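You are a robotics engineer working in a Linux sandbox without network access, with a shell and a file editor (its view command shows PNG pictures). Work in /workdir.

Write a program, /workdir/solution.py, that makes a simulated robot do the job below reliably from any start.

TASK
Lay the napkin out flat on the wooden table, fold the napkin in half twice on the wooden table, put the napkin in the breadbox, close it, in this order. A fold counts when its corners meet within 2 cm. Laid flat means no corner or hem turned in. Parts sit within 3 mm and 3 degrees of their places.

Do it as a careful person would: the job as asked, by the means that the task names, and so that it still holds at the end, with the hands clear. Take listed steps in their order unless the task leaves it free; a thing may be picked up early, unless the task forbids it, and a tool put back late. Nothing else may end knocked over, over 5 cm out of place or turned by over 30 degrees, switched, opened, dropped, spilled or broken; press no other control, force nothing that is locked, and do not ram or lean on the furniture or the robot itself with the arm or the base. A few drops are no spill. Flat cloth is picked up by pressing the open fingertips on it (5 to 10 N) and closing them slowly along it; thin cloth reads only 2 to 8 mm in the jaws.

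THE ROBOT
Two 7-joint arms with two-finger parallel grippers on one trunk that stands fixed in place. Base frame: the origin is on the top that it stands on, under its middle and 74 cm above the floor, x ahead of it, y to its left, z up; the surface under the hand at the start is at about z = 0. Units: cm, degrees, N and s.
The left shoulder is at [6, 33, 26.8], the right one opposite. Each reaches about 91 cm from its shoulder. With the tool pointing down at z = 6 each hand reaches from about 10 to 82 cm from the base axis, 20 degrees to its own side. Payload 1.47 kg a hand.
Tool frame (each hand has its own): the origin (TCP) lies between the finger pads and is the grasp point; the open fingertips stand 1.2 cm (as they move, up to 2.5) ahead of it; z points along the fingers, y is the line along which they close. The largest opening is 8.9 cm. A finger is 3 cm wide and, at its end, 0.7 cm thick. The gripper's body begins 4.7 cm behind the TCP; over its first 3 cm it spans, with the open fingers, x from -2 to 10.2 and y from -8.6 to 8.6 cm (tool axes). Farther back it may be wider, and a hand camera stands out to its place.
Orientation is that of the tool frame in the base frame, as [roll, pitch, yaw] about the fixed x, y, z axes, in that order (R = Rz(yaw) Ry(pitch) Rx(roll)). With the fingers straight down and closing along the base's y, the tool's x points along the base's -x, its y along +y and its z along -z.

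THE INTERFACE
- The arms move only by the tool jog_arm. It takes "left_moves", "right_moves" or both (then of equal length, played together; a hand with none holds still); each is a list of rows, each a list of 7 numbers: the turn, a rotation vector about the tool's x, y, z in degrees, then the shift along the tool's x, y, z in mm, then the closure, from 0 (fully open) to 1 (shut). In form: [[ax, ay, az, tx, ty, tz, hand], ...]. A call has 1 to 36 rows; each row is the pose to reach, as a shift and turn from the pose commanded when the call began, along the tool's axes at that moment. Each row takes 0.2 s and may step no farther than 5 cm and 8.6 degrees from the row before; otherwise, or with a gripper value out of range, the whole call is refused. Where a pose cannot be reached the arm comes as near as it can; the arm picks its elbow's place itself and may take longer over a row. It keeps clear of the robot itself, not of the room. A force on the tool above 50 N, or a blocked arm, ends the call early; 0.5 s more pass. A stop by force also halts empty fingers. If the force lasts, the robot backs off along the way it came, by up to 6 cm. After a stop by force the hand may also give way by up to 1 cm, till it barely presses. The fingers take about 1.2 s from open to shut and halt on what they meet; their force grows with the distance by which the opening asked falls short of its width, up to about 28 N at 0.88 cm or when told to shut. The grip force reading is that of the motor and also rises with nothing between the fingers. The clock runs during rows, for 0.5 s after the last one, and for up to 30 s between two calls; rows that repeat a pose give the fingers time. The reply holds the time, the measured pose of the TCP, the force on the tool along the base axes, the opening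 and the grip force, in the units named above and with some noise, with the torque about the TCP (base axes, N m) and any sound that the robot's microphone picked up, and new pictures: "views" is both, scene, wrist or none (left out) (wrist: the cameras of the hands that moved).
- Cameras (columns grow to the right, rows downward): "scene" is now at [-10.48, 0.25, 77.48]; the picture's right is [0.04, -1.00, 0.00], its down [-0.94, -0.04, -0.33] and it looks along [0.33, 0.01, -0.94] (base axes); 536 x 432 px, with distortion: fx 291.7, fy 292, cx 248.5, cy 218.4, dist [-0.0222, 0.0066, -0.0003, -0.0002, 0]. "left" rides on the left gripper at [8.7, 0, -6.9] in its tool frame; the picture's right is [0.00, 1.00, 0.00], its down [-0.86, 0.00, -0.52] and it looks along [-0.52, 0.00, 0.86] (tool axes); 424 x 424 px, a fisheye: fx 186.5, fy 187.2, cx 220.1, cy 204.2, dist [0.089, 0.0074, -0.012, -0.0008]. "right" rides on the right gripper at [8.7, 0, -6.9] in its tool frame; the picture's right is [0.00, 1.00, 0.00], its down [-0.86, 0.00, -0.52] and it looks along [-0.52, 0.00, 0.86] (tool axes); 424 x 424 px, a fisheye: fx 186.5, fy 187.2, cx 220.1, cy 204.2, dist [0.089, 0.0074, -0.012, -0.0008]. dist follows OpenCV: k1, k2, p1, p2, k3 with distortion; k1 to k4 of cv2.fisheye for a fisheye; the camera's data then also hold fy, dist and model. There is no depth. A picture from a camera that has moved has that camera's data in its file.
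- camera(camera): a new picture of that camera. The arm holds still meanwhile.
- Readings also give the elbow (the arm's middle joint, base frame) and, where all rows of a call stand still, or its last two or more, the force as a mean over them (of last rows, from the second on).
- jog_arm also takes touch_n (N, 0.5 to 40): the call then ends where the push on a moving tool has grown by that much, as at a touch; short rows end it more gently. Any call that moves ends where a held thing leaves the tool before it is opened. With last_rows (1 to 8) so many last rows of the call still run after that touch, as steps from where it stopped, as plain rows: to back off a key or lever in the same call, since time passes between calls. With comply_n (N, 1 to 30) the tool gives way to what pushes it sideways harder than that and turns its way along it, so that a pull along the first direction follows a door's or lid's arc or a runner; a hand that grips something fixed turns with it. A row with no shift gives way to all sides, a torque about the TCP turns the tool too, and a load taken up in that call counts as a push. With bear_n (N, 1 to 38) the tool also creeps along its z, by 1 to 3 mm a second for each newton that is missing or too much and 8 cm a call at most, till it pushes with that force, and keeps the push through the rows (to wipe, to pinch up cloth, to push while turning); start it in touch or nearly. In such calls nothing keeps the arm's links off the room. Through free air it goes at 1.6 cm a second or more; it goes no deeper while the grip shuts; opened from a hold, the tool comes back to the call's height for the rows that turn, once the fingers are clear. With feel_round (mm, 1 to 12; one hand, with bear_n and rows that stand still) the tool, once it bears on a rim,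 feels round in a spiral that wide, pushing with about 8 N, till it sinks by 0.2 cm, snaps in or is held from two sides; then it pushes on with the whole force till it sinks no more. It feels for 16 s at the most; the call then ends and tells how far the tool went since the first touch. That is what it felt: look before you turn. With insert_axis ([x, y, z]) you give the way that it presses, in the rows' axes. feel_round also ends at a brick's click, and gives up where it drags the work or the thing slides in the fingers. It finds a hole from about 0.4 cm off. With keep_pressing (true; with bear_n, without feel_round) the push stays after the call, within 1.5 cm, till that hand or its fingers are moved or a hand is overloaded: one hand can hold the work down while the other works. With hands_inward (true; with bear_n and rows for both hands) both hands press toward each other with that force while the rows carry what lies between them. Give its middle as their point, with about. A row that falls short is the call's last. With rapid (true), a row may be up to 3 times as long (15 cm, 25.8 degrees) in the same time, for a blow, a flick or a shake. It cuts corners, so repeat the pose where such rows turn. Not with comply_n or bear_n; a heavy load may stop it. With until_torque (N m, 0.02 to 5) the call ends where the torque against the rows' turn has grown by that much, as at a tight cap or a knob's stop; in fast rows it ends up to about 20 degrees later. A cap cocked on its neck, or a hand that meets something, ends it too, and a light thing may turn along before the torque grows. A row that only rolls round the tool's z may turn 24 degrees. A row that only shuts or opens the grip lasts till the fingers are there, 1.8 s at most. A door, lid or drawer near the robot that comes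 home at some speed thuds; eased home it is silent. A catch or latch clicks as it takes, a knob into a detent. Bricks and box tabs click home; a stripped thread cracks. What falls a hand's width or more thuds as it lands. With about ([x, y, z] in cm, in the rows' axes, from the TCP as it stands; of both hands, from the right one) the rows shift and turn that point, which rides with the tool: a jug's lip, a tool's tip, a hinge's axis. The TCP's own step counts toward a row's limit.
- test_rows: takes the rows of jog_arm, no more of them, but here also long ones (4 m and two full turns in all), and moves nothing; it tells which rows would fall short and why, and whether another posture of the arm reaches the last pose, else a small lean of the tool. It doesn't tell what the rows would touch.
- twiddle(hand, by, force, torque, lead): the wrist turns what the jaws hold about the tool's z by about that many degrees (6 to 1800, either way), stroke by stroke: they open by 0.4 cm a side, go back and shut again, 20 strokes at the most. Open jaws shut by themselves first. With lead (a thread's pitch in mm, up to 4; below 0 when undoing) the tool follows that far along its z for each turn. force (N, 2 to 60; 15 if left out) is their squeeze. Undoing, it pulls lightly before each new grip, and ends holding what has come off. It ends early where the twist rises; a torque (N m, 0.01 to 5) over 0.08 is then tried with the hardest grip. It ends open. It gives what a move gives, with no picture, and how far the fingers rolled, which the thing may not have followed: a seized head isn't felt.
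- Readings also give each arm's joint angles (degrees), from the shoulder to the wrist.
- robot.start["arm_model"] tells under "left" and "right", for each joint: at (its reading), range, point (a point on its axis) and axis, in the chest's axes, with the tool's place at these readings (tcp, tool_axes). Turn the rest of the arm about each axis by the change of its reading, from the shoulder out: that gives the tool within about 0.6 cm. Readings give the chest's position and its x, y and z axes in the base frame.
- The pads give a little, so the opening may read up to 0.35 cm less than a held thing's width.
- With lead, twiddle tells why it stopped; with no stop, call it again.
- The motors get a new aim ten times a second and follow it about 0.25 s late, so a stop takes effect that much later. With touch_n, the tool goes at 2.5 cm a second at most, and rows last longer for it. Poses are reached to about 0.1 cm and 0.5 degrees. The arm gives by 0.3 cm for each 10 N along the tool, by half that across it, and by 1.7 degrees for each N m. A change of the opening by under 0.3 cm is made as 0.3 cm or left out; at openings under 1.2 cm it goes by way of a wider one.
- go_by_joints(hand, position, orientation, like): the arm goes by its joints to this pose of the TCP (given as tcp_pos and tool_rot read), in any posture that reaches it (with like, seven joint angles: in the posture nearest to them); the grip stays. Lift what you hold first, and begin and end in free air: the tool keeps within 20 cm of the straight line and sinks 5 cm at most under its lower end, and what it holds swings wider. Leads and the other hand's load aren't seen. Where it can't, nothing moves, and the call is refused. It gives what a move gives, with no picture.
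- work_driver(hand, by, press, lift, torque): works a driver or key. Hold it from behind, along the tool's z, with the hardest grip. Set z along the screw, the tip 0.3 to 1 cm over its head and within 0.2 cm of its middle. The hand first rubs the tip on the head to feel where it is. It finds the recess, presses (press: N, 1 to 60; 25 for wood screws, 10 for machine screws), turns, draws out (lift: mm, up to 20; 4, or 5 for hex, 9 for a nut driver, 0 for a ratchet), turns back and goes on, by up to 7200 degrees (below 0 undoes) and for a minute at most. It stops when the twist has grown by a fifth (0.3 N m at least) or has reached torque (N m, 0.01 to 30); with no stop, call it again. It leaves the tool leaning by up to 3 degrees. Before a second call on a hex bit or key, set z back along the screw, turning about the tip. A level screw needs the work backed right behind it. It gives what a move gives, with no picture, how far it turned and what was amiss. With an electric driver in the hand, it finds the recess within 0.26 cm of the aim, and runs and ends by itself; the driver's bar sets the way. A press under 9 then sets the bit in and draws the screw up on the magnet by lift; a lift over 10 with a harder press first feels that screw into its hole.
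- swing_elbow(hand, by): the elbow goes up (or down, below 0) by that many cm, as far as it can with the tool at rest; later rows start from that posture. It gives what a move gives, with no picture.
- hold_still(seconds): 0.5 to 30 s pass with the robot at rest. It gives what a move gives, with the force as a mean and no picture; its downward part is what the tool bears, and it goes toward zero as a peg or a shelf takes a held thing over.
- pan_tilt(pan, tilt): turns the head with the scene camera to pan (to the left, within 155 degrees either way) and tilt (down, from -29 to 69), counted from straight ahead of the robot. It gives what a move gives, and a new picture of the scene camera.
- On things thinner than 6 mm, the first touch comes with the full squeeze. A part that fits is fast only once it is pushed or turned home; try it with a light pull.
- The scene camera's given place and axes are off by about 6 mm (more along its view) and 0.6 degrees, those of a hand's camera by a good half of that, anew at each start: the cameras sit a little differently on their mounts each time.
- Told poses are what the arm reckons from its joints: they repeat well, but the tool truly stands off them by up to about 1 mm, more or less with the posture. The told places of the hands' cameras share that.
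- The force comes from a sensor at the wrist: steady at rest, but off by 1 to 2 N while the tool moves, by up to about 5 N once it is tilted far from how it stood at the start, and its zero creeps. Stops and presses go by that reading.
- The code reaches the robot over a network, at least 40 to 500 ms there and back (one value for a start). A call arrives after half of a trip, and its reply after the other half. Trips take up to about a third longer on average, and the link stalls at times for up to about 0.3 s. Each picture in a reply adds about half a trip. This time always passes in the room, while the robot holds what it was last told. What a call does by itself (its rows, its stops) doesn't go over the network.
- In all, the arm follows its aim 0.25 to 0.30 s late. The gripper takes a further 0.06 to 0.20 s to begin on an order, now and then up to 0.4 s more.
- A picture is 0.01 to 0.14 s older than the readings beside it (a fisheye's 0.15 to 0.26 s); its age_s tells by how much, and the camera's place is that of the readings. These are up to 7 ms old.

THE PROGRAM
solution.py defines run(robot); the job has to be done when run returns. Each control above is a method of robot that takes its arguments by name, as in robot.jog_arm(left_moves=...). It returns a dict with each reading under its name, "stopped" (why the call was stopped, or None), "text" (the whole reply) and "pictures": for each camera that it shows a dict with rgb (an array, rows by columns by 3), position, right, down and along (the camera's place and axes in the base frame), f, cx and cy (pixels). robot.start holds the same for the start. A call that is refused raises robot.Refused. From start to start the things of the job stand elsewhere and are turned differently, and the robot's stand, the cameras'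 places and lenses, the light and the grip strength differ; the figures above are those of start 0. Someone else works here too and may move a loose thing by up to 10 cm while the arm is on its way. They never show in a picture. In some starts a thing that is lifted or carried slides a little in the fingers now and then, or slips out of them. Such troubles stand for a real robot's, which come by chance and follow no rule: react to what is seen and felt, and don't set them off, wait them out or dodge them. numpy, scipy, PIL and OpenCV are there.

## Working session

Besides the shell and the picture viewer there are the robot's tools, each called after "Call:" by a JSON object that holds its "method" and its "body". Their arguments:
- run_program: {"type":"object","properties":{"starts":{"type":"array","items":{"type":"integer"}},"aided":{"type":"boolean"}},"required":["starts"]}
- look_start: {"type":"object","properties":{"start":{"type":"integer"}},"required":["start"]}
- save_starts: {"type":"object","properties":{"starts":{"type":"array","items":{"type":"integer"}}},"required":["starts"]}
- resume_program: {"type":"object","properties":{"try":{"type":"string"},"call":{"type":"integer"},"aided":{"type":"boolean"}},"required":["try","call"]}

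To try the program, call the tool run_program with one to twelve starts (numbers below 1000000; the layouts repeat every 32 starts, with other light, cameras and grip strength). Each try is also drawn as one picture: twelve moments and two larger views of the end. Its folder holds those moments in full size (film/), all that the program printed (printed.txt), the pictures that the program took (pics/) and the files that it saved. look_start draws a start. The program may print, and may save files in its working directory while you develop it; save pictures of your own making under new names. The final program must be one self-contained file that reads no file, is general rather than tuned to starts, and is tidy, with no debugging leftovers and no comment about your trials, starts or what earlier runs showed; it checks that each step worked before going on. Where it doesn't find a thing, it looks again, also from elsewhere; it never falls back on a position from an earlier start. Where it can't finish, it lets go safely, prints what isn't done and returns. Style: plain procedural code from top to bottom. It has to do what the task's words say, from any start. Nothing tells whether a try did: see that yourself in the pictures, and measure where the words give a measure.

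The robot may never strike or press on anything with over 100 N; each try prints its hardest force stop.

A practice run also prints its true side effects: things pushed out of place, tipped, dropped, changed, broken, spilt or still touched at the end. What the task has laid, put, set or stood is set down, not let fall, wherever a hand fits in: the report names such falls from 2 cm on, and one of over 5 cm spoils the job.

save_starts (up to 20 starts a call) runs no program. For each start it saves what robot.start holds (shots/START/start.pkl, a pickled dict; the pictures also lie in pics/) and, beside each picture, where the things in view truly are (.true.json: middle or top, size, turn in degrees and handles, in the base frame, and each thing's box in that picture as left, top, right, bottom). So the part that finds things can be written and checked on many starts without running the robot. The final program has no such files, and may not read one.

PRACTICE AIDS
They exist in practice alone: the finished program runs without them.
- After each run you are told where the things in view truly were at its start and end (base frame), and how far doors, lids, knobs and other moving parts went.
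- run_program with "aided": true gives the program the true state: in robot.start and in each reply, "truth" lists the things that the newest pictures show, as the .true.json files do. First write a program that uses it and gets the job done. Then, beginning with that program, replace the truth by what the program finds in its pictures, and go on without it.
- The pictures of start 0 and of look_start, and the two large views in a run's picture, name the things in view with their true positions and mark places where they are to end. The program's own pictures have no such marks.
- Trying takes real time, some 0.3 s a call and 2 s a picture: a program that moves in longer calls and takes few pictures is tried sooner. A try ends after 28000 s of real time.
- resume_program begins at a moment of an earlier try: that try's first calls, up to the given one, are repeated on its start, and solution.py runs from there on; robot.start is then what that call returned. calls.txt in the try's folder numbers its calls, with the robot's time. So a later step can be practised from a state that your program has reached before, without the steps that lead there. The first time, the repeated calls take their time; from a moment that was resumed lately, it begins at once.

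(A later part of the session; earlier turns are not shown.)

```bash
cd /workdir/dev; cat e8.py; cat mock.py; cat stg.py raw.py tools.py; ls /workdir /workdir/*/ | head -120
```

```text
def corners():
    return np.array(S["truth"]["napkin"]["own_corners"])[:, :2]


def at(q, z):
    return np.r_[q[:2], z, q[3:]]


def off(q, xy, dz=0.0):
    return q + np.r_[xy, dz, 0, 0, 0]


def pinch(poses, outs, width=4.6):
    """poses: where the inner finger presses; outs: bearing to the outer finger."""
    mid = {h: off(q, unit(outs[h]) * width / 2) for h, q in poses.items()}
    move({h: [at(q, 9), at(q, 3.2)] for h, q in mid.items()}, grips={h: closure(width) for h in poses})
    ws = [width] * 4 + list(np.linspace(width, 0, 7)[1:]) + [0]
    play({h: [off(S[h], -unit(outs[h]) * (width - w) * 0.45) + [0, 0, 0, 0.3 * (i % 2), 0, 0] for i, w in enumerate(ws)] for h in poses}, grips={h: [closure(w) for w in ws] for h in poses}, bear_n=7)
    show("pinch", *poses)


def let_go(tag, outs, width=3.0, iron=True):
    play({h: [S[h]] for h in outs}, grips={h: closure(width) for h in outs})
    q = {h: S[h] for h in outs}
    if iron:
        move({h: shifted(h, dz=3) for h in outs}, step=2.5)
        snap("left", tag + "r"); nap()
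        for h in outs:
            if np.linalg.norm(q[h][4:]) < 3:
                q[h][4:] = -4 * unit(outs[h])
        move({h: [off(q[h], -unit(outs[h]) * 2.5, 2.5), off(q[h], -unit(outs[h]) * 2.5, 0.2)] for h in outs}, step=1.5, grips={h: closure(0.4) for h in outs})
        ws = [0.4] * 5 + list(np.linspace(0.4, 6.4, 8)[1:]) + [6.4]
        play({h: [off(S[h], unit(outs[h]) * (w - 0.4) * 0.5) for w in ws] for h in outs}, grips={h: [closure(w) for w in ws] for h in outs}, bear_n=3)
        show("ironed", *outs)
    move({h: shifted(h, dz=8) for h in outs}, step=2.5)


def look(tag, xy, z=24):
    move({"left": [shifted("left", dx=max(0, 32 - S["left"][0]), dz=3), P(xy, z, 0), P(xy, z, 0)], "right": [P([30, 0], 16, 0), P([30, -8], 18, -45)]}, grips={"left": 0})
    v = top_view(snap("left", tag), 0.4); show(tag, *HANDS); nap()
    o = outline(cloth_mask(v))
    b = cv2.boxPoints(cv2.minAreaRect(o.astype(np.float32))).astype(float)
    r = {d: b[np.argmax(b @ unit(d))] for d in (45, 135, -135, -45)}
    r = {d: o[np.argmax(o @ unit(d))] * 0.5 + r[d] * 0.5 for d in r}
    log("   rect", {d: p.round(1).tolist() for d, p in r.items()})
    return r


def relay(tag, yb):
    k = corners()
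    k = k[np.argsort(k[:, 1])[:2]]
    a, b = k[np.argsort(k[:, 0])]
    pinch({"right": P(a + unit(45) * 3.3, 3, -45), "left": P(b + unit(135) * 3.3, 3, 45)}, {"right": -135, "left": -45})
    snap("right", tag + "p"); snap("left", tag + "p"); nap()
    gap = np.linalg.norm(S["left"][:2] - S["right"][:2]) - 0.1
    xr = 22.5
    xl = xr + gap
    c = lambda t: 45 - 90 * t
    move({"right": [air("right", [xr + 1, yb + 14], 18, -c(0.3)), air("right", [xr, yb + 8], 39, -c(0.5)), air("right", [xr, yb - 3], 41, -c(0.5)),
                    P([xr, yb + 4], 34, -c(0.55), (0, -5)), P([xr, yb + 16], 21, -c(0.7), (0, -10)), P([xr, yb + 30], 7, -c(1), (0, -10)), P([xr, yb + 35.5], 3.2, -c(1), (0, -10))],
          "left": [air("left", [xl + 1, yb + 14], 18, c(0.3)), air("left", [xl, yb + 8], 39, c(0.5)), air("left", [xl, yb - 3], 41, c(0.5)),
                   air("left", [xl, yb + 4], 34, c(0.55)), air("left", [xl, yb + 16], 21, c(0.7)), air("left", [xl, yb + 30], 7, c(1)), P([xl, yb + 35.5], 3.0, c(1))]}, step=3)
    snap("right", tag + "d"); snap("left", tag + "d"); show("down", *HANDS); nap()
    let_go(tag, {"right": 135, "left": 45})
    return look(tag + "flat", [37, yb + 20], 27)


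def arc(tag, end, height, outs):
    start = {h: S[h] for h in HANDS}
    way = lambda pts: {h: [start[h] + (end[h] - start[h]) * t + [0, 0, z, 0, 0, 0] for t, z in pts] for h in HANDS}
    move(way(((0.08, 4), (0.4, height), (0.6, height), (0.75, 7), (0.75, 7))), step=2.5)
    snap("right", tag + "m"); snap("left", tag + "m"); show("mid", *HANDS); nap()
    if tag == "B":
        k = corners()
        k = k[np.argsort([c[2] for c in S["truth"]["napkin"]["own_corners"]])[:2]]
        a, b = k[np.argsort(k[:, 0])]
        end["right"][:2], end["left"][:2] = a - unit(135) * 3, b - unit(45) * 3
    move({h: [at(S[h] * 0.25 + end[h] * 0.75, 5.2), end[h], end[h]] for h in HANDS}, step=2.5)
    snap("right", tag + "d"); snap("left", tag + "d"); show("down", *HANDS); nap()
    let_go(tag, outs)


def run(robot):
    begin(robot)
    yb, xe = 3, 59.3
    swing("right", P([26, 5], 14, -45))
    r = relay("A", yb)
    pinch({"right": P(r[-135] + unit(45) * 3.3, 3, -45), "left": P(r[-45] + unit(135) * 3.3, 3, 45)}, {"right": -135, "left": -45})
    snap("right", "Bp"); snap("left", "Bp"); nap()
    move({h: [shifted(h, dy=-2, dz=5), shifted(h, dy=-11, dz=6)] for h in HANDS}, step=2.5)
    pull = np.array([0, -9.5])
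    arc("B", {"right": P(r[135] + pull + unit(-45) * 3, 3.3, 45, (0, -5)), "left": P(r[45] + pull + unit(-135) * 3, 3.1, -45)}, 8, {"right": 135, "left": 45})
    r = look("Bflat", [37, yb + 20], 22)
    swing("right", P(r[-45] + [-5, -5], 12, -115))
    move({"left": P(r[45] + [-3, 0], 14, 135)})
    pinch({"right": P(r[-45] + unit(135) * 3.8, 3, -118), "left": P(r[45] + unit(-135) * 3.8, 3, 135)}, {"right": -28, "left": 45}, 5.2)
    snap("right", "Cp"); snap("left", "Cp"); nap()
    arc("C", {"right": P(r[-135] + unit(45) * 3.4, 3.4, -45), "left": P(r[135] + unit(-45) * 3.4, 3.6, 45, (18, 0))}, 11, {"right": -135, "left": 135})
    r = look("Cflat", [34, yb + 20], 20)
    swing("right", P(r[-45] + [-4, -4], 12, -90))
    move({"left": P(r[45] + [-3, 0], 14, 90)})
    pinch({"right": P(r[-45] + [-4, 2.2], 3, -90), "left": P(r[45] + [-4, -2.2], 3, 90)}, {"right": 0, "left": 0}, 5.2)
    snap("right", "Dp"); snap("left", "Dp"); nap()
    gap = np.linalg.norm(S["left"][:2] - S["right"][:2])
    way = [(S["left"][0] - 6, (S["left"][1] + S["right"][1]) / 2, 20), (33, yb + 10, 26), (xe - 24, yb - 12, 26), (xe - 24, yb - 12, 26), (xe - 23, yb - 12, 17), (xe - 14, yb - 12, 7), (xe - 11, yb - 12, 4.2)]
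    move({"right": [P([x, y - gap / 2], z, -90) for x, y, z in way], "left": [P([x, y + gap / 2], z, 90) for x, y, z in way]}, step=2.5)
    snap("right", "Dd"); snap("left", "Dd"); show("down", *HANDS); nap()
    let_go("D", {"right": 0, "left": 0}, 3, False)
    move({"left": [P([xe - 18, yb - 6], 22, 0)] * 2, "right": P([30, -35], 18, -45)}, grips={"left": 0})
    snap("left", "Dflat"); nap()
exec(open('/workdir/dev/tools.py').read()); exec(open('/workdir/dev/main.py').read())
log=print; keep=lambda *a:None; nap=lambda:None
class Mock:
    class Refused(Exception): pass
    def __init__(s):
        s.p={'left':np.array([34.3,43.6,34.]),'right':np.array([38.5,7,33.])}; s.R={h:np.diag([-1.,1,-1]) for h in HANDS}; s.w={h:8.88 for h in HANDS}; s.t=0
        s.tw={h:twist(h,s.p[h],179.9) for h in HANDS}; s.pic=None; s.start=s.rep()
    def rep(s):
        r={'time_s':round(s.t,1),'stopped':None,'text':'','pictures':{h:s.pic for h in HANDS}}
        for h in HANDS:
            r[h+'_tcp_pos']=s.p[h].tolist(); r[h+'_tool_rot']=Rot.from_matrix(s.R[h]).as_euler('xyz',degrees=True).tolist(); r[h+'_grip_width']=max(s.w[h],0.2); r[h+'_grip_force']=0; r[h+'_force']=[0,0,0]
            r[h+'_joint angles']=[0,0,0,0,0,0,s.tw[h]*(1 if h=='left' else -1)]
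        return r
    def track(s,h):
        s.tw[h]+=wrap(twist(h,s.p[h],angle(s.R[h][:2,0]))-s.tw[h])
        if abs(s.tw[h])>165: print('  !!twist',h,round(s.tw[h]),s.p[h].round(1))
        r=np.linalg.norm(s.p[h][:2]-BASE[h])
        if r<23 or r>77: print('  !!radius',h,r.round(1),s.p[h].round(1))
    def jog_arm(s,left_moves=None,right_moves=None,**kw):
        for h,rows in (('left',left_moves),('right',right_moves)):
            if rows is None: continue
            assert len(rows)<=36
            if 'touch_n' in kw: rows=rows[:1]
            if len(rows)==36: print('  (36 rows)')
            p0,R0=s.p[h].copy(),s.R[h].copy()
            for r in rows:
                p=p0+R0@np.array(r[3:6])/10; R=R0@Rot.from_rotvec(r[:3],degrees=True).as_matrix()
                assert np.linalg.norm(p-s.p[h])<=5 and np.degrees(Rot.from_matrix(s.R[h].T@R).magnitude())<=8.6,(h,p,s.p[h],np.degrees(Rot.from_matrix(s.R[h].T@R).magnitude()))
                assert 0<=r[6]<=1
                s.p[h],s.R[h],s.w[h]=p,R,8.88*(1-r[6]); s.track(h)
            n=len(rows)
        s.t+=0.2*n+0.7
        return s.rep()
    def go_by_joints(s,hand,position,orientation,like):
        s.p[hand]=np.array(position); s.R[hand]=Rot.from_euler('xyz',orientation,degrees=True).as_matrix(); s.tw[hand]=twist(hand,s.p[hand],angle(s.R[hand][:2,0])); s.t+=3
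        return s.rep()
    def camera(s,camera): return s.rep()
    def hold_still(s,seconds): return s.rep()
m=Mock(); begin(m)
L=lambda f: pickle.load(open(sorted(glob.glob('/workdir/runs/'+f))[0],'rb'))
m.pic=L('013_start0/k*_zone.pkl')['pic']
S['rounds'],S['used']=7,[]
print(survey_table())
def rim(f):
    d=L(f); m.pic=d['pic']; tr=d['truth']
    S['box']=np.r_[tr['breadbox']['centre'][:2],0]; S['lid']=np.r_[tr['breadbox lid']['centre'][:2],0]; S['edge']=S['box'][0]+16
    print('=====',f,S['box'],S['lid'])
    return find_napkin('x')
if __name__=='__main__':
    for s in (0,1,5,8):
        sv=rim(f'006_start{s}/k*_heap.pkl'); t=best_tip(sv); print(t); drape(*t)
    sv=rim('006_start8/k*_laid1.pkl'); t=best_tip(sv); print(t); drape(*t)
    print(best_fan(sv)); look('x')
    fan({'left':np.array([50,39.]),'right':np.array([30,11.])},{'left':52,'right':-70})
    for f in ('006_start8/k*_flat.pkl','006_start5/k*_flat.pkl','006_start18/k*_flat.pkl','010_start8/k*_Bflat.pkl'):
        sv=rim(f); spread(*best_hem(sv))
    r=rectangle(rim('011_start8/k*_Aflat.pkl')['rim']); m.pic=L('012_start8/k*_Bflat.pkl')['pic']
    r=fold_once(r); r=fold_again(r); r['corners']={45:np.array([45,25.]),135:np.array([28.5,25]),-135:np.array([28.5,8.]),-45:np.array([45,8.])}; stow(r)
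exec(open('/workdir/dev/tools.py').read())
import sys,re
# stg.py out pattern half scale cols runs...
out,pat,half,scale,cols=sys.argv[1],sys.argv[2],float(sys.argv[3]),float(sys.argv[4]),int(sys.argv[5])
ims=[]
for r in sys.argv[6:]:
    fs={}
    for f in sorted(glob.glob(f'{r}/k*.pkl')):
        tag=f.split('_')[-1][:-4]
        if re.fullmatch(pat,tag): fs[tag if tag[0]=='u' else f]=f
    for f in fs.values():
        d=pickle.load(open(f,'rb'))
        v=top_view(d['pic'],0.4); m=cloth_mask(v)
        t=(d['truth'] or {}).get('napkin')
        pts=[(k[:2],str(i),(0,0,255)) for i,k in enumerate(t['own_corners'])] if t else []
        o=outline(m)
        if len(o)<60: ims.append(np.zeros((9,9,3),np.uint8)); continue
        c=(o.max(0)+o.min(0))/2
        im=draw(v,m*0,pts,centre=c,half=half,scale=scale,label=r.split('start')[-1]+' '+f.split('/')[-1][1:-4])
        sv=survey(v,m); a=to_px(c+half).astype(int).clip(0)
        for p,hm in list(zip(o,sv['hem']))[::2]:
            cv2.circle(im,tuple(((to_px(p)-a+0.5)*scale-0.5).round().astype(int).tolist()),0,(0,255,0) if hm else (0,0,0),-1)
        ims.append(im)
    if len(sys.argv)>7 and pat.startswith('u'):
        while len(ims)%cols: ims.append(np.zeros((9,9,3),np.uint8))
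save(out,grid(ims,cols))
exec(open('/workdir/dev/tools.py').read())
import sys
# raw.py out cols crop(x0,y0,x1,y1) scale files...
out,cols,crop,scale=sys.argv[1],int(sys.argv[2]),[int(a) for a in sys.argv[3].split(',')],float(sys.argv[4])
ims=[]
for f in sys.argv[5:]:
    d=pickle.load(open(f,'rb')); im=d['pic']['rgb'][crop[1]:crop[3],crop[0]:crop[2]]
    im=cv2.resize(im,None,fx=scale,fy=scale,interpolation=cv2.INTER_CUBIC)
    t=(d['truth'] or {}).get('napkin')
    if t:
        u,v,ok=project(d['pic'],t['own_corners'])
        for a,b in zip(u,v): cv2.circle(im,(int((a-crop[0])*scale),int((b-crop[1])*scale)),4,(0,0,255),1)
    cv2.putText(im,f.split('/')[-2].split('_')[-1]+' '+f.split('/')[-1][:-4],(3,14),0,0.5,(0,255,255),1); ims.append(im)
save(out,grid(ims,cols))
import json,pickle,glob,os
exec(open('/workdir/dev/base.py').read()); exec(open('/workdir/dev/vis.py').read()); exec(open('/workdir/dev/vbox.py').read())
def load(f):
    f=f.replace('.png','').replace('.json','')
    p=json.load(open(f+'.json'))
    for k in('position','right','down','along','dist'): p[k]=np.array(p[k],float)
    p['rgb']=cv2.imread(f+'.png')[...,::-1].copy(); return p
def save(f,im): cv2.imwrite(f,np.ascontiguousarray(im[...,::-1]) if im.ndim==3 else im)
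def grid(ims,cols):
    H=max(a.shape[0] for a in ims);W=max(a.shape[1] for a in ims)
    ims=[np.pad(a,((0,H-a.shape[0]+2),(0,W-a.shape[1]+2),(0,0))) for a in ims]
    while len(ims)%cols: ims.append(np.zeros_like(ims[0]))
    return np.vstack([np.hstack(ims[i:i+cols]) for i in range(0,len(ims),cols)])
def draw(view,mask,pts=(),pad=6,scale=2,centre=None,half=None,label=''):
    im=np.clip(view['rgb'],0,255).astype(np.uint8); im[~view['ok']]//=3
    o=outline(mask)
    if centre is None:
        if len(o)==0: return np.zeros((50,50,3),np.uint8)
        centre=(o.max(0)+o.min(0))/2; half=half or (o.max(0)-o.min(0)).max()/2+pad
    a=to_px(np.array(centre)+half).astype(int).clip(0); b=to_px(np.array(centre)-half).astype(int)
    im=cv2.resize(im[a[1]:b[1],a[0]:b[0]],None,fx=scale,fy=scale,interpolation=cv2.INTER_CUBIC)
    f=lambda p:tuple(((to_px(p)-a+0.5)*scale-0.5).round().astype(int).tolist())
    for p in o[::2]: cv2.circle(im,f(p),0,(0,255,0),-1)
    for p,txt,col in pts:
        cv2.circle(im,f(p),4,col,1); cv2.putText(im,txt,tuple(np.add(f(p),(5,-3)).tolist()),0,0.45,col,1)
    cv2.putText(im,label,(3,14),0,0.5,(0,255,255),1)
    return im
/workdir:
dev
pics
runs
shots
solution.py
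start0

/workdir/dev/:
base.py
build.sh
e1.py
e2.py
e3.py
e4.py
e5.py
e6.py
e7.py
e8.py
e9.py
hems.py
main.py
mock.py
mont.py
raw.py
stages.py
stg.py
tools.py
vbox.py
vis.py

/workdir/pics/:
a.png
m0.png
m1.png
m2.png
m3.png

/workdir/runs/:
002_start1
004_start1
005_start0
005_start17
005_start5
005_start8
006_start0
006_start1
006_start17
006_start18
006_start2
006_start3
006_start5
006_start8
007_start8
008_start18
009_start8
010_start8
011_start8
012_start8
013_start0
013_start1
013_start13
013_start16
013_start22
013_start25
013_start28
013_start29
013_start4
013_start5
013_start7
013_start9
014_start0
014_start2
014_start8
014_start9

/workdir/shots/:
0
1
10
11
12
13
14
15
16
17
18
19
2
20
21
22
23
24
25
26
27
28
29
3
30
31
4
5
6
7
8
9

/workdir/start0/:
pics
```

```bash
cd /workdir; ls runs/014_start0 runs/012_start8 runs/011_start8 runs/010_start8; cat runs/014_start0/log.txt | cut -c1-220; python dev/stg.py pics/a.png 'u..|last' 30 1.0 8 runs/014_start0 runs/014_start8 runs/014_start9
```

```text
runs/010_start8:
calls.txt
film
film.png
k004_Ap.pkl
k005_Ap.pkl
k008_Ad.pkl
k009_Ad.pkl
k013_Aflat.pkl
k016_Bp.pkl
k017_Bp.pkl
k020_Bd.pkl
k021_Bd.pkl
k025_Bflat.pkl
k028_Cp.pkl
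k029_Cp.pkl
k032_Cd.pkl
k033_Cd.pkl
k037_Cflat.pkl
log.txt
pics
printed.txt
solution.py

runs/011_start8:
calls.txt
film
film.png
k004_Ap.pkl
k005_Ap.pkl
k008_Ad.pkl
k009_Ad.pkl
k013_Aflat.pkl
k016_Bp.pkl
k017_Bp.pkl
k019_Bm.pkl
k020_Bm.pkl
k022_Bd.pkl
k023_Bd.pkl
k027_Bflat.pkl
k032_Cp.pkl
k033_Cp.pkl
k035_Cm.pkl
k036_Cm.pkl
k038_Cd.pkl
k039_Cd.pkl
k043_Cflat.pkl
k048_Dp.pkl
k049_Dp.pkl
k052_Dd.pkl
k053_Dd.pkl
k057_Dflat.pkl
log.txt
pics
printed.txt
solution.py

runs/012_start8:
calls.txt
film
film.png
k004_Ap.pkl
k005_Ap.pkl
k008_Ad.pkl
k009_Ad.pkl
k012_Ar.pkl
k017_Aflat.pkl
k020_Bp.pkl
k021_Bp.pkl
k024_Bm.pkl
k025_Bm.pkl
k027_Bd.pkl
k028_Bd.pkl
k031_Br.pkl
k036_Bflat.pkl
k041_Cp.pkl
k042_Cp.pkl
k044_Cm.pkl
k045_Cm.pkl
k047_Cd.pkl
k048_Cd.pkl
k051_Cr.pkl
k056_Cflat.pkl
k061_Dp.pkl
k062_Dp.pkl
k064_Dd.pkl
k065_Dd.pkl
k069_Dflat.pkl
log.txt
pics
printed.txt
solution.py

runs/014_start0:
calls.txt
film
film.png
k004_mount.pkl
k005_mount.pkl
k007_zone.pkl
k010_zone.pkl
k013_u14.pkl
k022_u15.pkl
k031_u16.pkl
k040_u17.pkl
k055_u18.pkl
k065_last.pkl
log.txt
pics
printed.txt
solution.py
mount left [-0.21  0.39 -0.01] 0.51
mount right [-0.01  0.36 -0.05] 0.57
  blob lid 0.59 [38.9 58. ] 0.0 0.81
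  blob box 0.31 [ 38.2 -14.5] 2.0 0.81
  blob lid 0.35 [39.1 58.2] -1.0 0.54
  blob box 0.58 [ 38.  -13.6] 0.0 0.54
  table [ 38.04437101 -13.63911378   0.        ] [38.91491938 58.02604804  0.        ] 54.42631306796926 {'napkin': [7.6, 58.5, 1.8], 'wooden table': [15.3, 16.0, 0.0], 'breadbox inside': [38.3, -14.0, 0.6], 'breadbox li
[u14] call=13 t=28.1 real=-0
     napkin ([[5.6, 62.8, 0.1], [13.8, 66.0, 1.2], [14.9, 55.0, 0.4], [-1.5, 51.3, 0.1]], 0.27, 5.7)
   rect {45: [9.6, 70.9], 135: [-7.3, 61.0], -135: [4.6, 43.4], -45: [21.6, 53.7]} yaw 32 sides [19.6 21.2 19.9 20.9] short [2.5 7.1 1.9 1.6] area 325
   fan? [11.1 67.6] [ 7.  44.8] 23.2 [14.8  8.6]
-> drape [13.2 63.3] 36
[pinch] call=16 t=35.1 real=18
     left [ 13.6  63.7   2.7 126.5  -0.2  -0.2] force=[-0.4, -0.3, 9.5] grip_width=0.17 joint angles=[-18.6, -4.2, -59.7, 160.4, -9.3, 21.7, 56.9]
[u15] call=22 t=55.3 real=94
     napkin ([[26.1, 16.0, 0.7], [46.2, 38.4, 2.5], [34.3, 17.1, 0.6], [25.8, 4.9, 0.1]], 0.45, 2.6)
   rect {45: [45.0, 37.1], 135: [16.2, 14.1], -135: [27.3, -1.8], -45: [60.1, 22.1]} yaw 39 sides [36.9 19.5 40.6 21.3] short [-2.4  2.   2.5 13.5] area 540
   hem? [37.3  3.9] [48.  35.6] 33.4 0.0 0.21
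   fan? [46.3 39.3] [26.9  0.8] 43.1 [9.3 0. ]
      at 0.0
-> drape [35.5  5.5] -41
[pinch] call=25 t=64.6 real=115
     left [  35.8    5.2    2.6 -130.9   -0.1   -0.2] force=[-0.9, 0.0, 6.9] grip_width=0.2 joint angles=[26.6, 11.8, 15.6, 142.0, -7.4, 26.8, -82.4]
[u16] call=31 t=81.1 real=194
     napkin ([[42.1, 23.9, 1.4], [27.3, 18.3, 0.1], [28.3, 8.7, 1.1], [48.5, 27.5, 0.1]], 0.36, 3.0)
   rect {45: [42.6, 45.4], 135: [16.1, 22.2], -135: [28.3, 9.4], -45: [53.5, 30.7]} yaw 41 sides [35.2 17.8 33.  18.3] short [ 5.3  6.9 -0.4  3.4] area 435
   hem? [28.1  9. ] [49.2 26.6] 27.5 0.46 0.57
   fan? [48.  39.2] [28.1  9. ] 36.2 [2.9 8.3]
-> drape [28.5 11.4] -100
[pinch] call=34 t=88.2 real=208
     left [28.7 10.9  2.6 -9.9 -0.2  0. ] force=[0.0, -0.7, 4.7] grip_width=0.2 joint angles=[12.2, -2.4, 32.8, 160.5, 3.3, 21.4, 32.1]
[u17] call=40 t=103.2 real=285
     napkin ([[22.2, 4.7, 0.1], [27.4, 16.6, 0.1], [47.8, 37.0, 1.8], [36.3, 7.2, 1.5]], 0.42, 3.1)
   rect {45: [51.1, 33.7], 135: [39.6, 42.4], -135: [16.6, 5.4], -45: [28.2, -0.8]} yaw -32 sides [14.4 43.6 13.1 41.4] short [1.5 6.8 3.6 2.4] area 491
   hem? [35.8  7.2] [48.2 37. ] 32.3 0.86 1.26
   fan? [48.2 37. ] [20.8  2.9] 43.8 [9.1 1.9]
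      at 0.0
-> spread ({'right': array([35.55486897,  9.78367594]), 'left': array([46.39949657, 35.20056166])}, {'right': np.float64(276.4238085892307), 'left': np.float64(45.21816514275396)}, 1)
[pinch] call=44 t=115.2 real=312
     left [ 46.7  35.4   2.6 135.4  -0.5  -0.2] force=[0.2, 0.4, 6.5] grip_width=0.17 joint angles=[-14.1, 11.6, 10.2, 142.3, -5.0, 25.9, 135.8]
     right [35.8  9.6  2.7  6.4 -0.4 -0.2] force=[-0.1, -2.0, 7.3] grip_width=0.25 joint angles=[43.5, 27.3, 11.8, 117.4, -9.6, 35.8, 55.4]
[taut] call=46 t=123.1 real=350
     left [53.1  1.2 38.5 11.6  0.2  0. ] force=[-0.5, 0.6, -0.3] grip_width=0.17 joint angles=[19.2, 23.7, 22.3, 61.2, -8.7, 96.7, 50.4]
     right [20.1  1.6 38.7 -7.9  0.2  0.5] force=[0.0, -0.3, 0.1] grip_width=0.2 joint angles=[37.5, -20.8, 23.6, 109.4, 8.1, 90.3, 67.7]
     napkin ([[20.4, 1.9, 3.5], [52.9, 1.4, 4.9], [53.4, 1.2, 38.3], [20.2, 1.5, 36.6]], 0.08, 38.4)
[down] call=47 t=128.0 real=372
     left [ 51.   35.9   3.3 -45.1   0.4  -0.2] force=[-0.7, -0.2, -0.5] grip_width=0.17 joint angles=[-4.2, 16.6, 0.5, 132.4, -0.7, 31.4, -48.1]
     right [ 18.6  35.9   3.3  45.2  -0.8 -10.2] force=[-0.1, 0.2, 0.5] grip_width=0.17 joint angles=[59.9, 56.2, 28.9, 74.1, -30.7, 46.7, 49.7]
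[u18] call=55 t=144.3 real=410
     napkin ([[17.8, 5.5, 0.1], [51.3, 6.8, 1.0], [52.0, 39.7, 0.1], [18.2, 39.0, 0.3]], 0.99, 1.0)
   rect {45: [51.9, 39.6], 135: [18.0, 39.6], -135: [17.6, 5.4], -45: [51.7, 5.6]} yaw 0 sides [33.9 34.2 34.1 34. ] short [0.7 0.4 0.2 1. ] area 1154
   SHORT right 6.23901562399002 [18.1 38.6 12.  60.  -5.4 -9.4] [19.7 32.7 12.9 48.2 -4.9 -8.4] ['right hand out of reach, approached as far as the arm can: row 14 (row 14: the arm would meet the other arm; short by 2.5 
   SHORT right 9.493547212495944 [18.1 38.6  3.3 60.  -5.4 -9.4] [19.4 33.7 11.3 50.3 -5.  -8.4] ['left hand out of reach, approached as far as the arm can: row 1 (row 1: the arm would meet the other arm; short by 1.0 cm
   SHORT left 6.730372483490913 [ 51.4  39.1   3.3 -45.    0.    0. ] [ 51.3  39.1  10.  -44.6   0.1  -0.2] ['left hand out of reach, approached as far as the arm can: row 1 (row 1: the arm would meet the other arm; shor
[pinch] call=59 t=157.0 real=428
     right [21.4 32.8  9.7 50.3 -5.  -8.4] force=[0.0, -0.2, -0.1] grip_width=0.0 joint angles=[37.2, 99.7, 112.2, 78.0, -112.8, 103.0, 58.3]
     left [ 49.8  37.6   8.5 -44.6   0.1   0. ] force=[-0.5, 0.6, -0.7] grip_width=0.0 joint angles=[10.1, 7.9, -16.2, 133.9, 3.5, 38.7, -53.2]
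   trouble: a pinch came up empty
[last] call=65 t=167.3 real=442
     napkin ([[17.8, 5.5, 0.1], [51.3, 6.8, 1.0], [52.0, 39.7, 0.1], [18.2, 39.0, 0.3]], 0.99, 1.0)
```

View /workdir/pics/a.png

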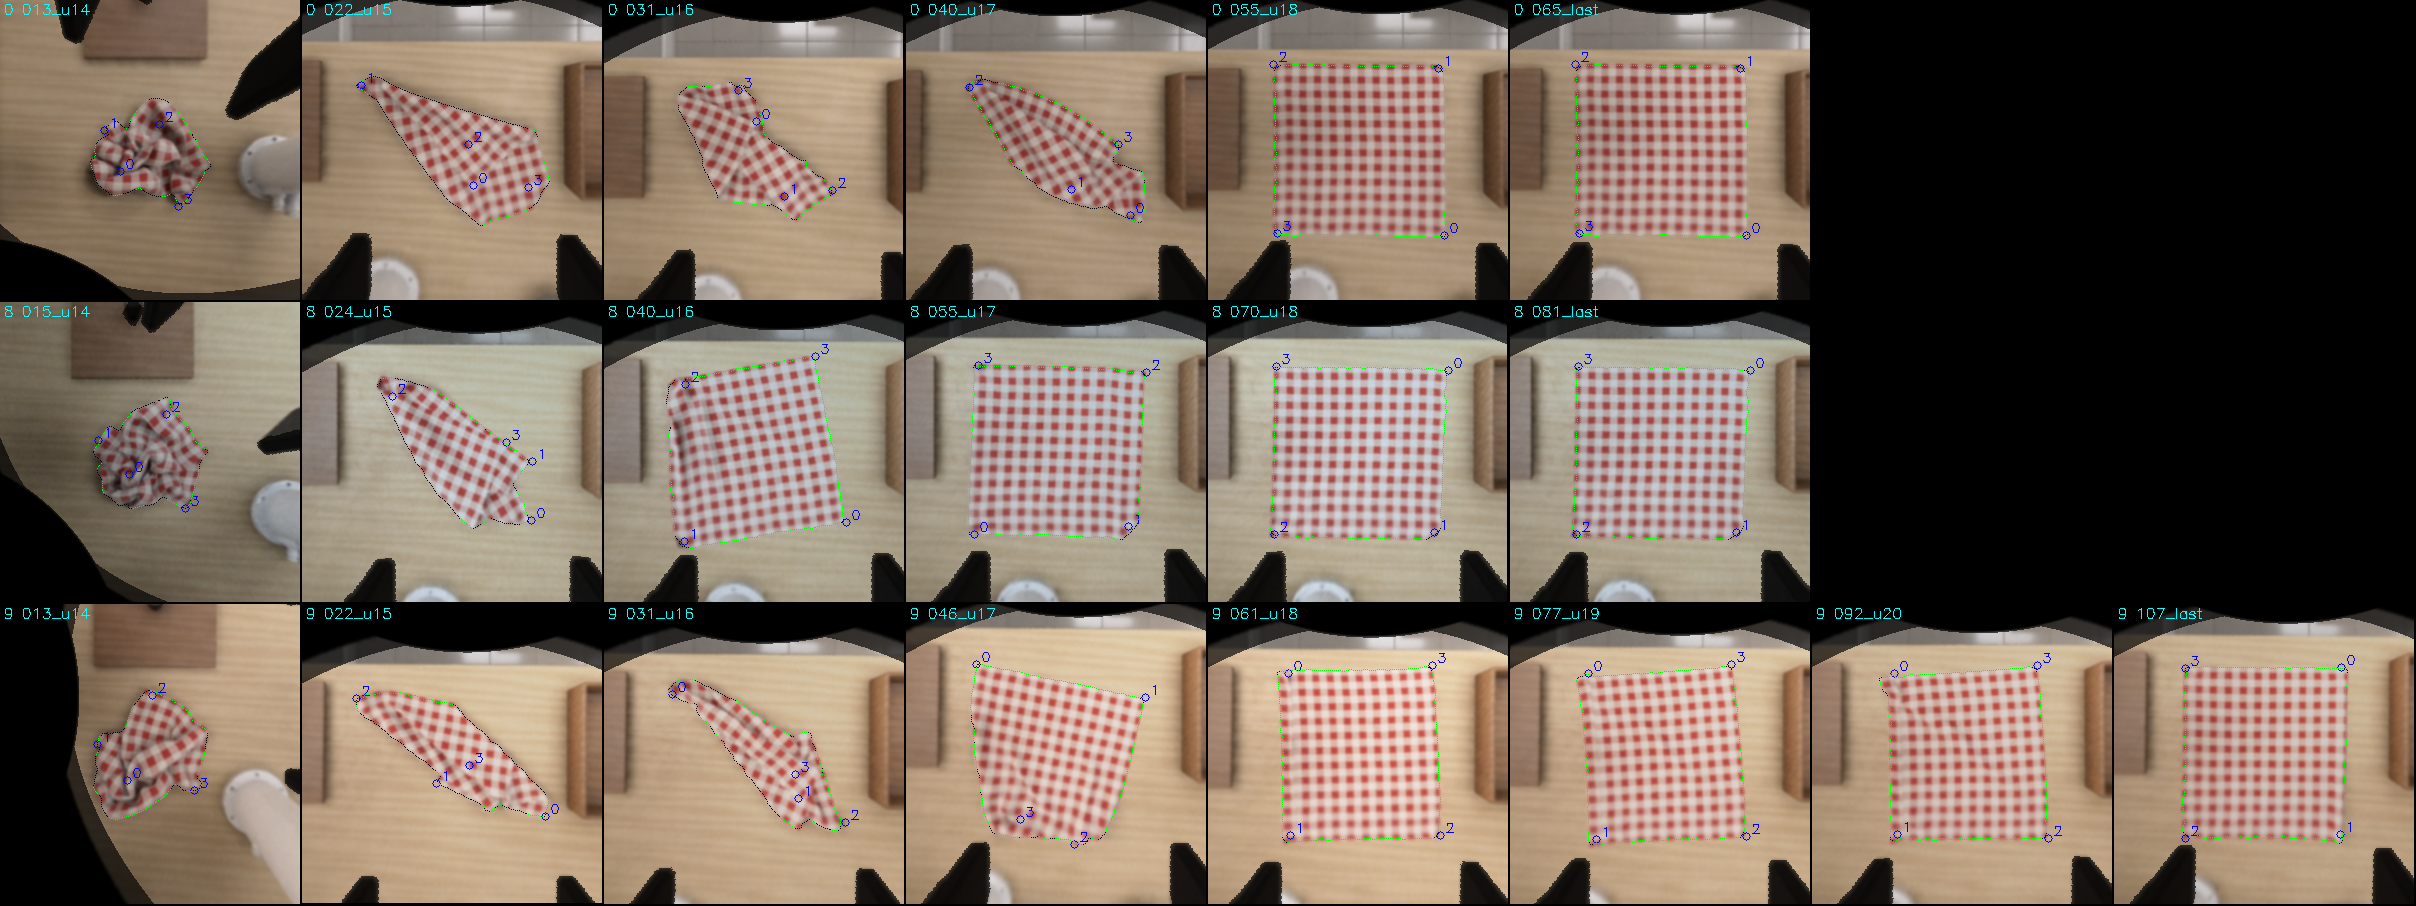

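View /workdir/start0/pics/000_scene.png

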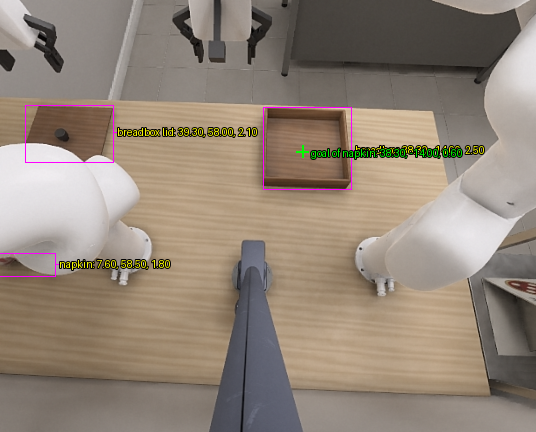

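```bash
cd /workdir; cat runs/012_start8/log.txt | cut -c1-230; cat runs/012_start8/printed.txt | head -30; python dev/stg.py pics/a.png '.(p|m|d|r|flat)' 24 1.2 7 runs/012_start8
```

```text
[pinch] call=3 t=135.9 real=-0
     right [ 24.3  15.    2.6 -44.8   0.1  -0.4] force=[-1.0, -0.8, 6.6] grip_width=0.2 joint angles=[67.6, 26.1, 1.6, 118.8, -0.9, 34.8, 114.5]
     left [53.5 13.8  2.6 45.1 -0.4  0.1] force=[1.0, -1.3, 6.0] grip_width=0.24 joint angles=[3.8, 27.3, 18.5, 118.9, -14.5, 35.5, 77.2]
     napkin ([[59.0, 43.3, 0.6], [53.1, 13.4, 2.0], [24.7, 14.5, 0.1], [26.5, 43.2, 0.1]], 0.9, 2.0)
[down] call=9 t=145.8 real=57
     left [ 51.6  38.6   3.  -44.9  -0.3   0.1] force=[-0.3, 0.2, -0.1] grip_width=0.24 joint angles=[-25.0, 18.8, 17.4, 131.1, -10.4, 31.1, -44.4]
     right [22.4 38.4  3.2 45.   0.1 -9.6] force=[-0.1, 0.2, 0.0] grip_width=0.2 joint angles=[71.8, 61.3, 8.5, 58.6, -6.3, 51.2, 33.8]
     napkin ([[55.3, 12.3, 0.7], [51.1, 39.0, 2.4], [22.9, 39.3, 0.8], [23.4, 9.0, 1.0]], 0.88, 2.4)
     napkin ([[55.3, 12.3, 0.7], [53.3, 40.8, 0.1], [23.3, 40.0, 1.3], [23.4, 9.0, 1.0]], 0.89, 1.4)
[ironed] call=14 t=154.7 real=85
     right [22.1 38.9  2.7 45.  -0.1 -9.8] force=[0.3, -0.4, 2.7] grip_width=6.4 joint angles=[72.4, 62.6, 8.3, 57.0, -6.5, 51.3, 34.3]
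     left [ 52.   38.9   2.4 -45.   -2.8  -2.8] force=[-0.7, -0.3, 0.6] grip_width=6.4 joint angles=[-16.4, 18.7, 9.0, 132.6, -11.8, 26.2, -42.4]
   stopped: stopped in row 4 (left hand): the arm was blocked (arm near the other arm); the commanded pose is now the measured one
[Aflat] call=17 t=161.1 real=100
     left [36.9 23.  26.9 -0.2  0.2 -0.1] force=[0.0, 0.2, -0.2] grip_width=8.88 joint angles=[-2.6, -31.3, 16.9, 137.7, 9.1, 72.9, 9.0]
     right [ 30.   -8.1  17.9 -45.1   0.    0.4] force=[-0.2, 0.3, 0.3] grip_width=6.36 joint angles=[47.7, -20.6, -1.4, 145.8, -1.0, 55.0, 92.0]
     napkin ([[55.3, 12.3, 0.7], [54.1, 41.0, 0.1], [21.9, 40.7, 1.4], [23.4, 9.0, 1.0]], 0.9, 1.4)
   rect {45: [54.3, 41.0], 135: [22.1, 40.9], -135: [22.7, 9.2], -45: [55.1, 9.8]}
[pinch] call=19 t=167.1 real=119
     right [ 24.8  11.5   2.6 -44.8  -0.1   0.1] force=[-1.4, -1.4, 8.1] grip_width=0.24 joint angles=[57.1, 22.2, 9.8, 125.5, -7.0, 32.8, 116.9]
     left [53.2 11.8  2.6 45.2 -0.2  0.4] force=[0.9, -1.0, 5.6] grip_width=0.24 joint angles=[2.2, 28.7, 22.5, 117.5, -17.6, 36.6, 81.5]
     napkin ([[54.7, 13.3, 1.0], [54.7, 40.6, 0.1], [22.2, 40.7, 1.4], [24.6, 11.6, 1.2]], 0.88, 2.0)
[mid] call=25 t=173.1 real=158
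     left [ 52.4  22.2  11.3 -22.4  -0.    0.2] force=[-0.4, 0.2, -0.3] grip_width=0.24 joint angles=[-19.5, 12.0, 33.3, 124.8, -8.9, 45.3, -2.9]
     right [24.4 22.  11.6 22.4  0.1 -4. ] force=[0.2, 0.3, 0.2] grip_width=0.24 joint angles=[55.3, 26.3, 17.9, 103.4, -8.7, 48.1, 54.3]
     napkin ([[54.3, 21.4, 9.6], [54.7, 28.4, 0.1], [21.9, 29.5, 1.4], [24.2, 21.9, 10.2]], 0.45, 10.3)
[down] call=28 t=175.7 real=178
     left [ 52.6  26.3   3.2 -45.1  -0.3   0.1] force=[-1.4, -0.6, 2.6] grip_width=0.24 joint angles=[-22.3, 22.3, 29.9, 128.1, -19.8, 33.7, -22.8]
     right [24.  27.4  3.3 44.9 -0.1 -5. ] force=[1.3, 0.1, 0.1] grip_width=0.24 joint angles=[57.5, 43.1, 18.9, 92.1, -16.6, 42.8, 38.0]
     napkin ([[54.1, 24.8, 1.5], [54.5, 28.9, 0.1], [22.0, 29.6, 1.4], [24.0, 27.4, 1.9]], 0.44, 2.0)
     napkin ([[55.1, 26.9, 0.5], [54.5, 28.9, 0.1], [22.0, 29.7, 1.3], [23.3, 29.5, 0.3]], 0.45, 2.1)
[ironed] call=33 t=184.4 real=218
     right [23.7 27.8  2.5 45.1 -0.1 -4.9] force=[0.2, 0.2, 0.3] grip_width=6.4 joint angles=[58.5, 44.5, 18.4, 91.0, -16.8, 42.4, 38.3]
     left [ 52.9  26.7   2.4 -45.   -2.4  -2.8] force=[-0.1, 0.5, 1.1] grip_width=6.36 joint angles=[-19.0, 22.7, 26.7, 128.7, -25.7, 31.2, -17.2]
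[Bflat] call=36 t=189.9 real=231
     left [37. 23. 22. -0. -0.  0.] force=[-0.2, 0.0, -0.2] grip_width=8.88 joint angles=[-19.3, -33.5, 32.7, 144.0, 19.0, 66.3, 1.0]
     right [ 29.9  -8.   18.1 -44.8  -0.   -0. ] force=[-0.2, 0.5, 0.4] grip_width=6.4 joint angles=[32.8, -21.3, 12.9, 145.8, 5.7, 55.2, 86.4]
     napkin ([[54.1, 28.7, 0.1], [54.6, 28.5, 0.1], [21.1, 29.7, 0.6], [21.9, 31.1, 0.1]], 0.48, 1.6)
   rect {45: [54.5, 30.3], 135: [21.9, 31.2], -135: [20.7, 14.8], -45: [54.7, 14.2]}
[pinch] call=40 t=202.1 real=265
     right [  52.5   16.9    2.7 -117.8   -0.4   -0.5] force=[1.5, 1.3, 8.2] grip_width=0.36 joint angles=[48.2, 55.9, -1.9, 66.1, 1.9, 57.5, 163.9]
     left [ 52.3  27.8   2.7 135.   -0.4  -0.3] force=[1.5, 0.6, 6.5] grip_width=0.24 joint angles=[-39.6, 27.6, 45.4, 128.2, -34.4, 36.3, 166.1]
     napkin ([[53.4, 27.6, 0.0], [54.3, 27.5, 0.4], [21.3, 29.6, 0.6], [22.0, 31.0, 0.1]], 0.47, 2.0)
[mid] call=45 t=206.3 real=305
     left [31.  28.6 10.  67.3 13.6  0.1] force=[0.1, -0.2, -0.2] grip_width=0.2 joint angles=[-35.5, -27.0, 45.3, 156.9, 23.3, 59.4, 56.6]
     right [ 30.2  17.2   9.7 -63.5   0.4   0.5] force=[-0.1, 0.9, 0.5] grip_width=0.28 joint angles=[55.0, 25.9, 10.4, 105.2, -5.7, 50.1, 131.5]
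     napkin ([[31.1, 27.7, 7.0], [38.1, 16.8, 1.1], [21.3, 29.6, 0.6], [22.0, 31.0, 0.1]], 0.27, 9.1)
[down] call=48 t=208.9 real=327
     left [24.4 28.8  3.7 45.  17.9  0.4] force=[0.3, -2.6, 1.8] grip_width=0.24 joint angles=[-28.0, -22.1, 43.8, 168.8, 25.4, 48.7, 35.9]
     right [ 23.1  17.2   3.4 -45.   -0.1  -0.2] force=[0.4, 3.1, 1.8] grip_width=0.32 joint angles=[58.1, 28.4, 13.7, 114.3, -10.5, 38.3, 123.5]
     napkin ([[23.8, 27.5, 0.8], [33.3, 22.5, 2.0], [20.0, 29.4, 0.3], [19.7, 30.5, 0.1]], 0.26, 2.8)
     napkin ([[23.9, 26.3, 1.4], [33.6, 22.5, 1.5], [20.0, 29.4, 0.4], [19.7, 30.4, 0.1]], 0.26, 2.4)
[ironed] call=53 t=219.0 real=373
     right [ 22.5  16.8   2.8 -45.    2.8   3. ] force=[0.3, 0.6, 0.9] grip_width=6.4 joint angles=[57.6, 30.4, 14.4, 111.6, -8.1, 42.9, 121.5]
     left [23.9 29.1  3.3 44.8 18.  -0.3] force=[0.1, -0.1, 0.3] grip_width=6.44 joint angles=[47.8, -22.4, -45.1, 170.2, -19.1, 46.1, 67.8]
[Cflat] call=56 t=224.3 real=397
     left [34.  23.  20.   0.3  0.2 -0.1] force=[-0.1, 0.2, -0.1] grip_width=8.88 joint angles=[58.8, -40.4, -34.8, 150.5, -23.8, 66.5, 41.1]
     right [ 30.2  -8.   18.  -44.9  -0.1  -0.1] force=[-0.1, 0.7, 0.5] grip_width=6.4 joint angles=[33.2, -20.9, 12.2, 145.6, 5.3, 54.9, 86.5]
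     napkin ([[14.1, 18.5, 1.0], [25.8, 19.3, 0.4], [19.7, 29.1, 0.1], [18.9, 30.2, 0.1]], 0.29, 2.9)
   rect {45: [29.7, 32.3], 135: [16.1, 29.2], -135: [17.6, 9.0], -45: [34.5, 13.2]}
   stopped: stopped in row 12 (left hand): the arm was blocked (upper arm on something outside); the commanded pose is now the measured one
[pinch] call=60 t=235.9 real=438
     right [ 30.9  15.5   2.7 -89.8  -0.3  -0.3] force=[1.5, 1.3, 6.2] grip_width=0.4 joint angles=[60.6, 30.5, 2.4, 111.1, -2.1, 38.0, 154.0]
     left [26.3 30.1  2.7 90.1 -0.3 -0. ] force=[1.4, -0.8, 5.8] grip_width=0.36 joint angles=[21.1, -27.1, -23.1, 181.4, -24.5, 25.6, 112.7]
     napkin ([[13.6, 20.2, 1.1], [25.8, 19.5, 0.4], [19.8, 29.3, 0.1], [18.9, 30.2, 0.1]], 0.24, 3.5)
   stopped: stopped in row 6 (left hand): the arm was blocked (upper arm on something outside); the commanded pose is now the measured one
[down] call=65 t=238.6 real=478
     left [22.9 30.4  9.4 89.7  1.2 -0.7] force=[0.1, 0.1, -1.1] grip_width=0.32 joint angles=[35.5, -68.7, -38.3, 180.6, -38.4, 69.6, 125.6]
     right [ 26.3  15.2   9.6 -89.9   0.3  -0.2] force=[-0.2, 1.0, 0.5] grip_width=0.36 joint angles=[63.5, 19.5, 3.8, 114.8, -1.4, 45.6, 157.9]
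     napkin ([[13.1, 20.7, 1.1], [23.6, 20.8, 2.3], [19.5, 29.7, 0.1], [20.1, 31.5, 0.1]], 0.18, 9.3)
   stopped: stopped in row 2 (left hand): the arm was blocked; the commanded pose is now the measured one
     napkin ([[13.1, 21.0, 1.2], [24.6, 20.6, 0.5], [19.4, 29.7, 0.2], [19.3, 31.7, 0.1]], 0.28, 2.9)
```

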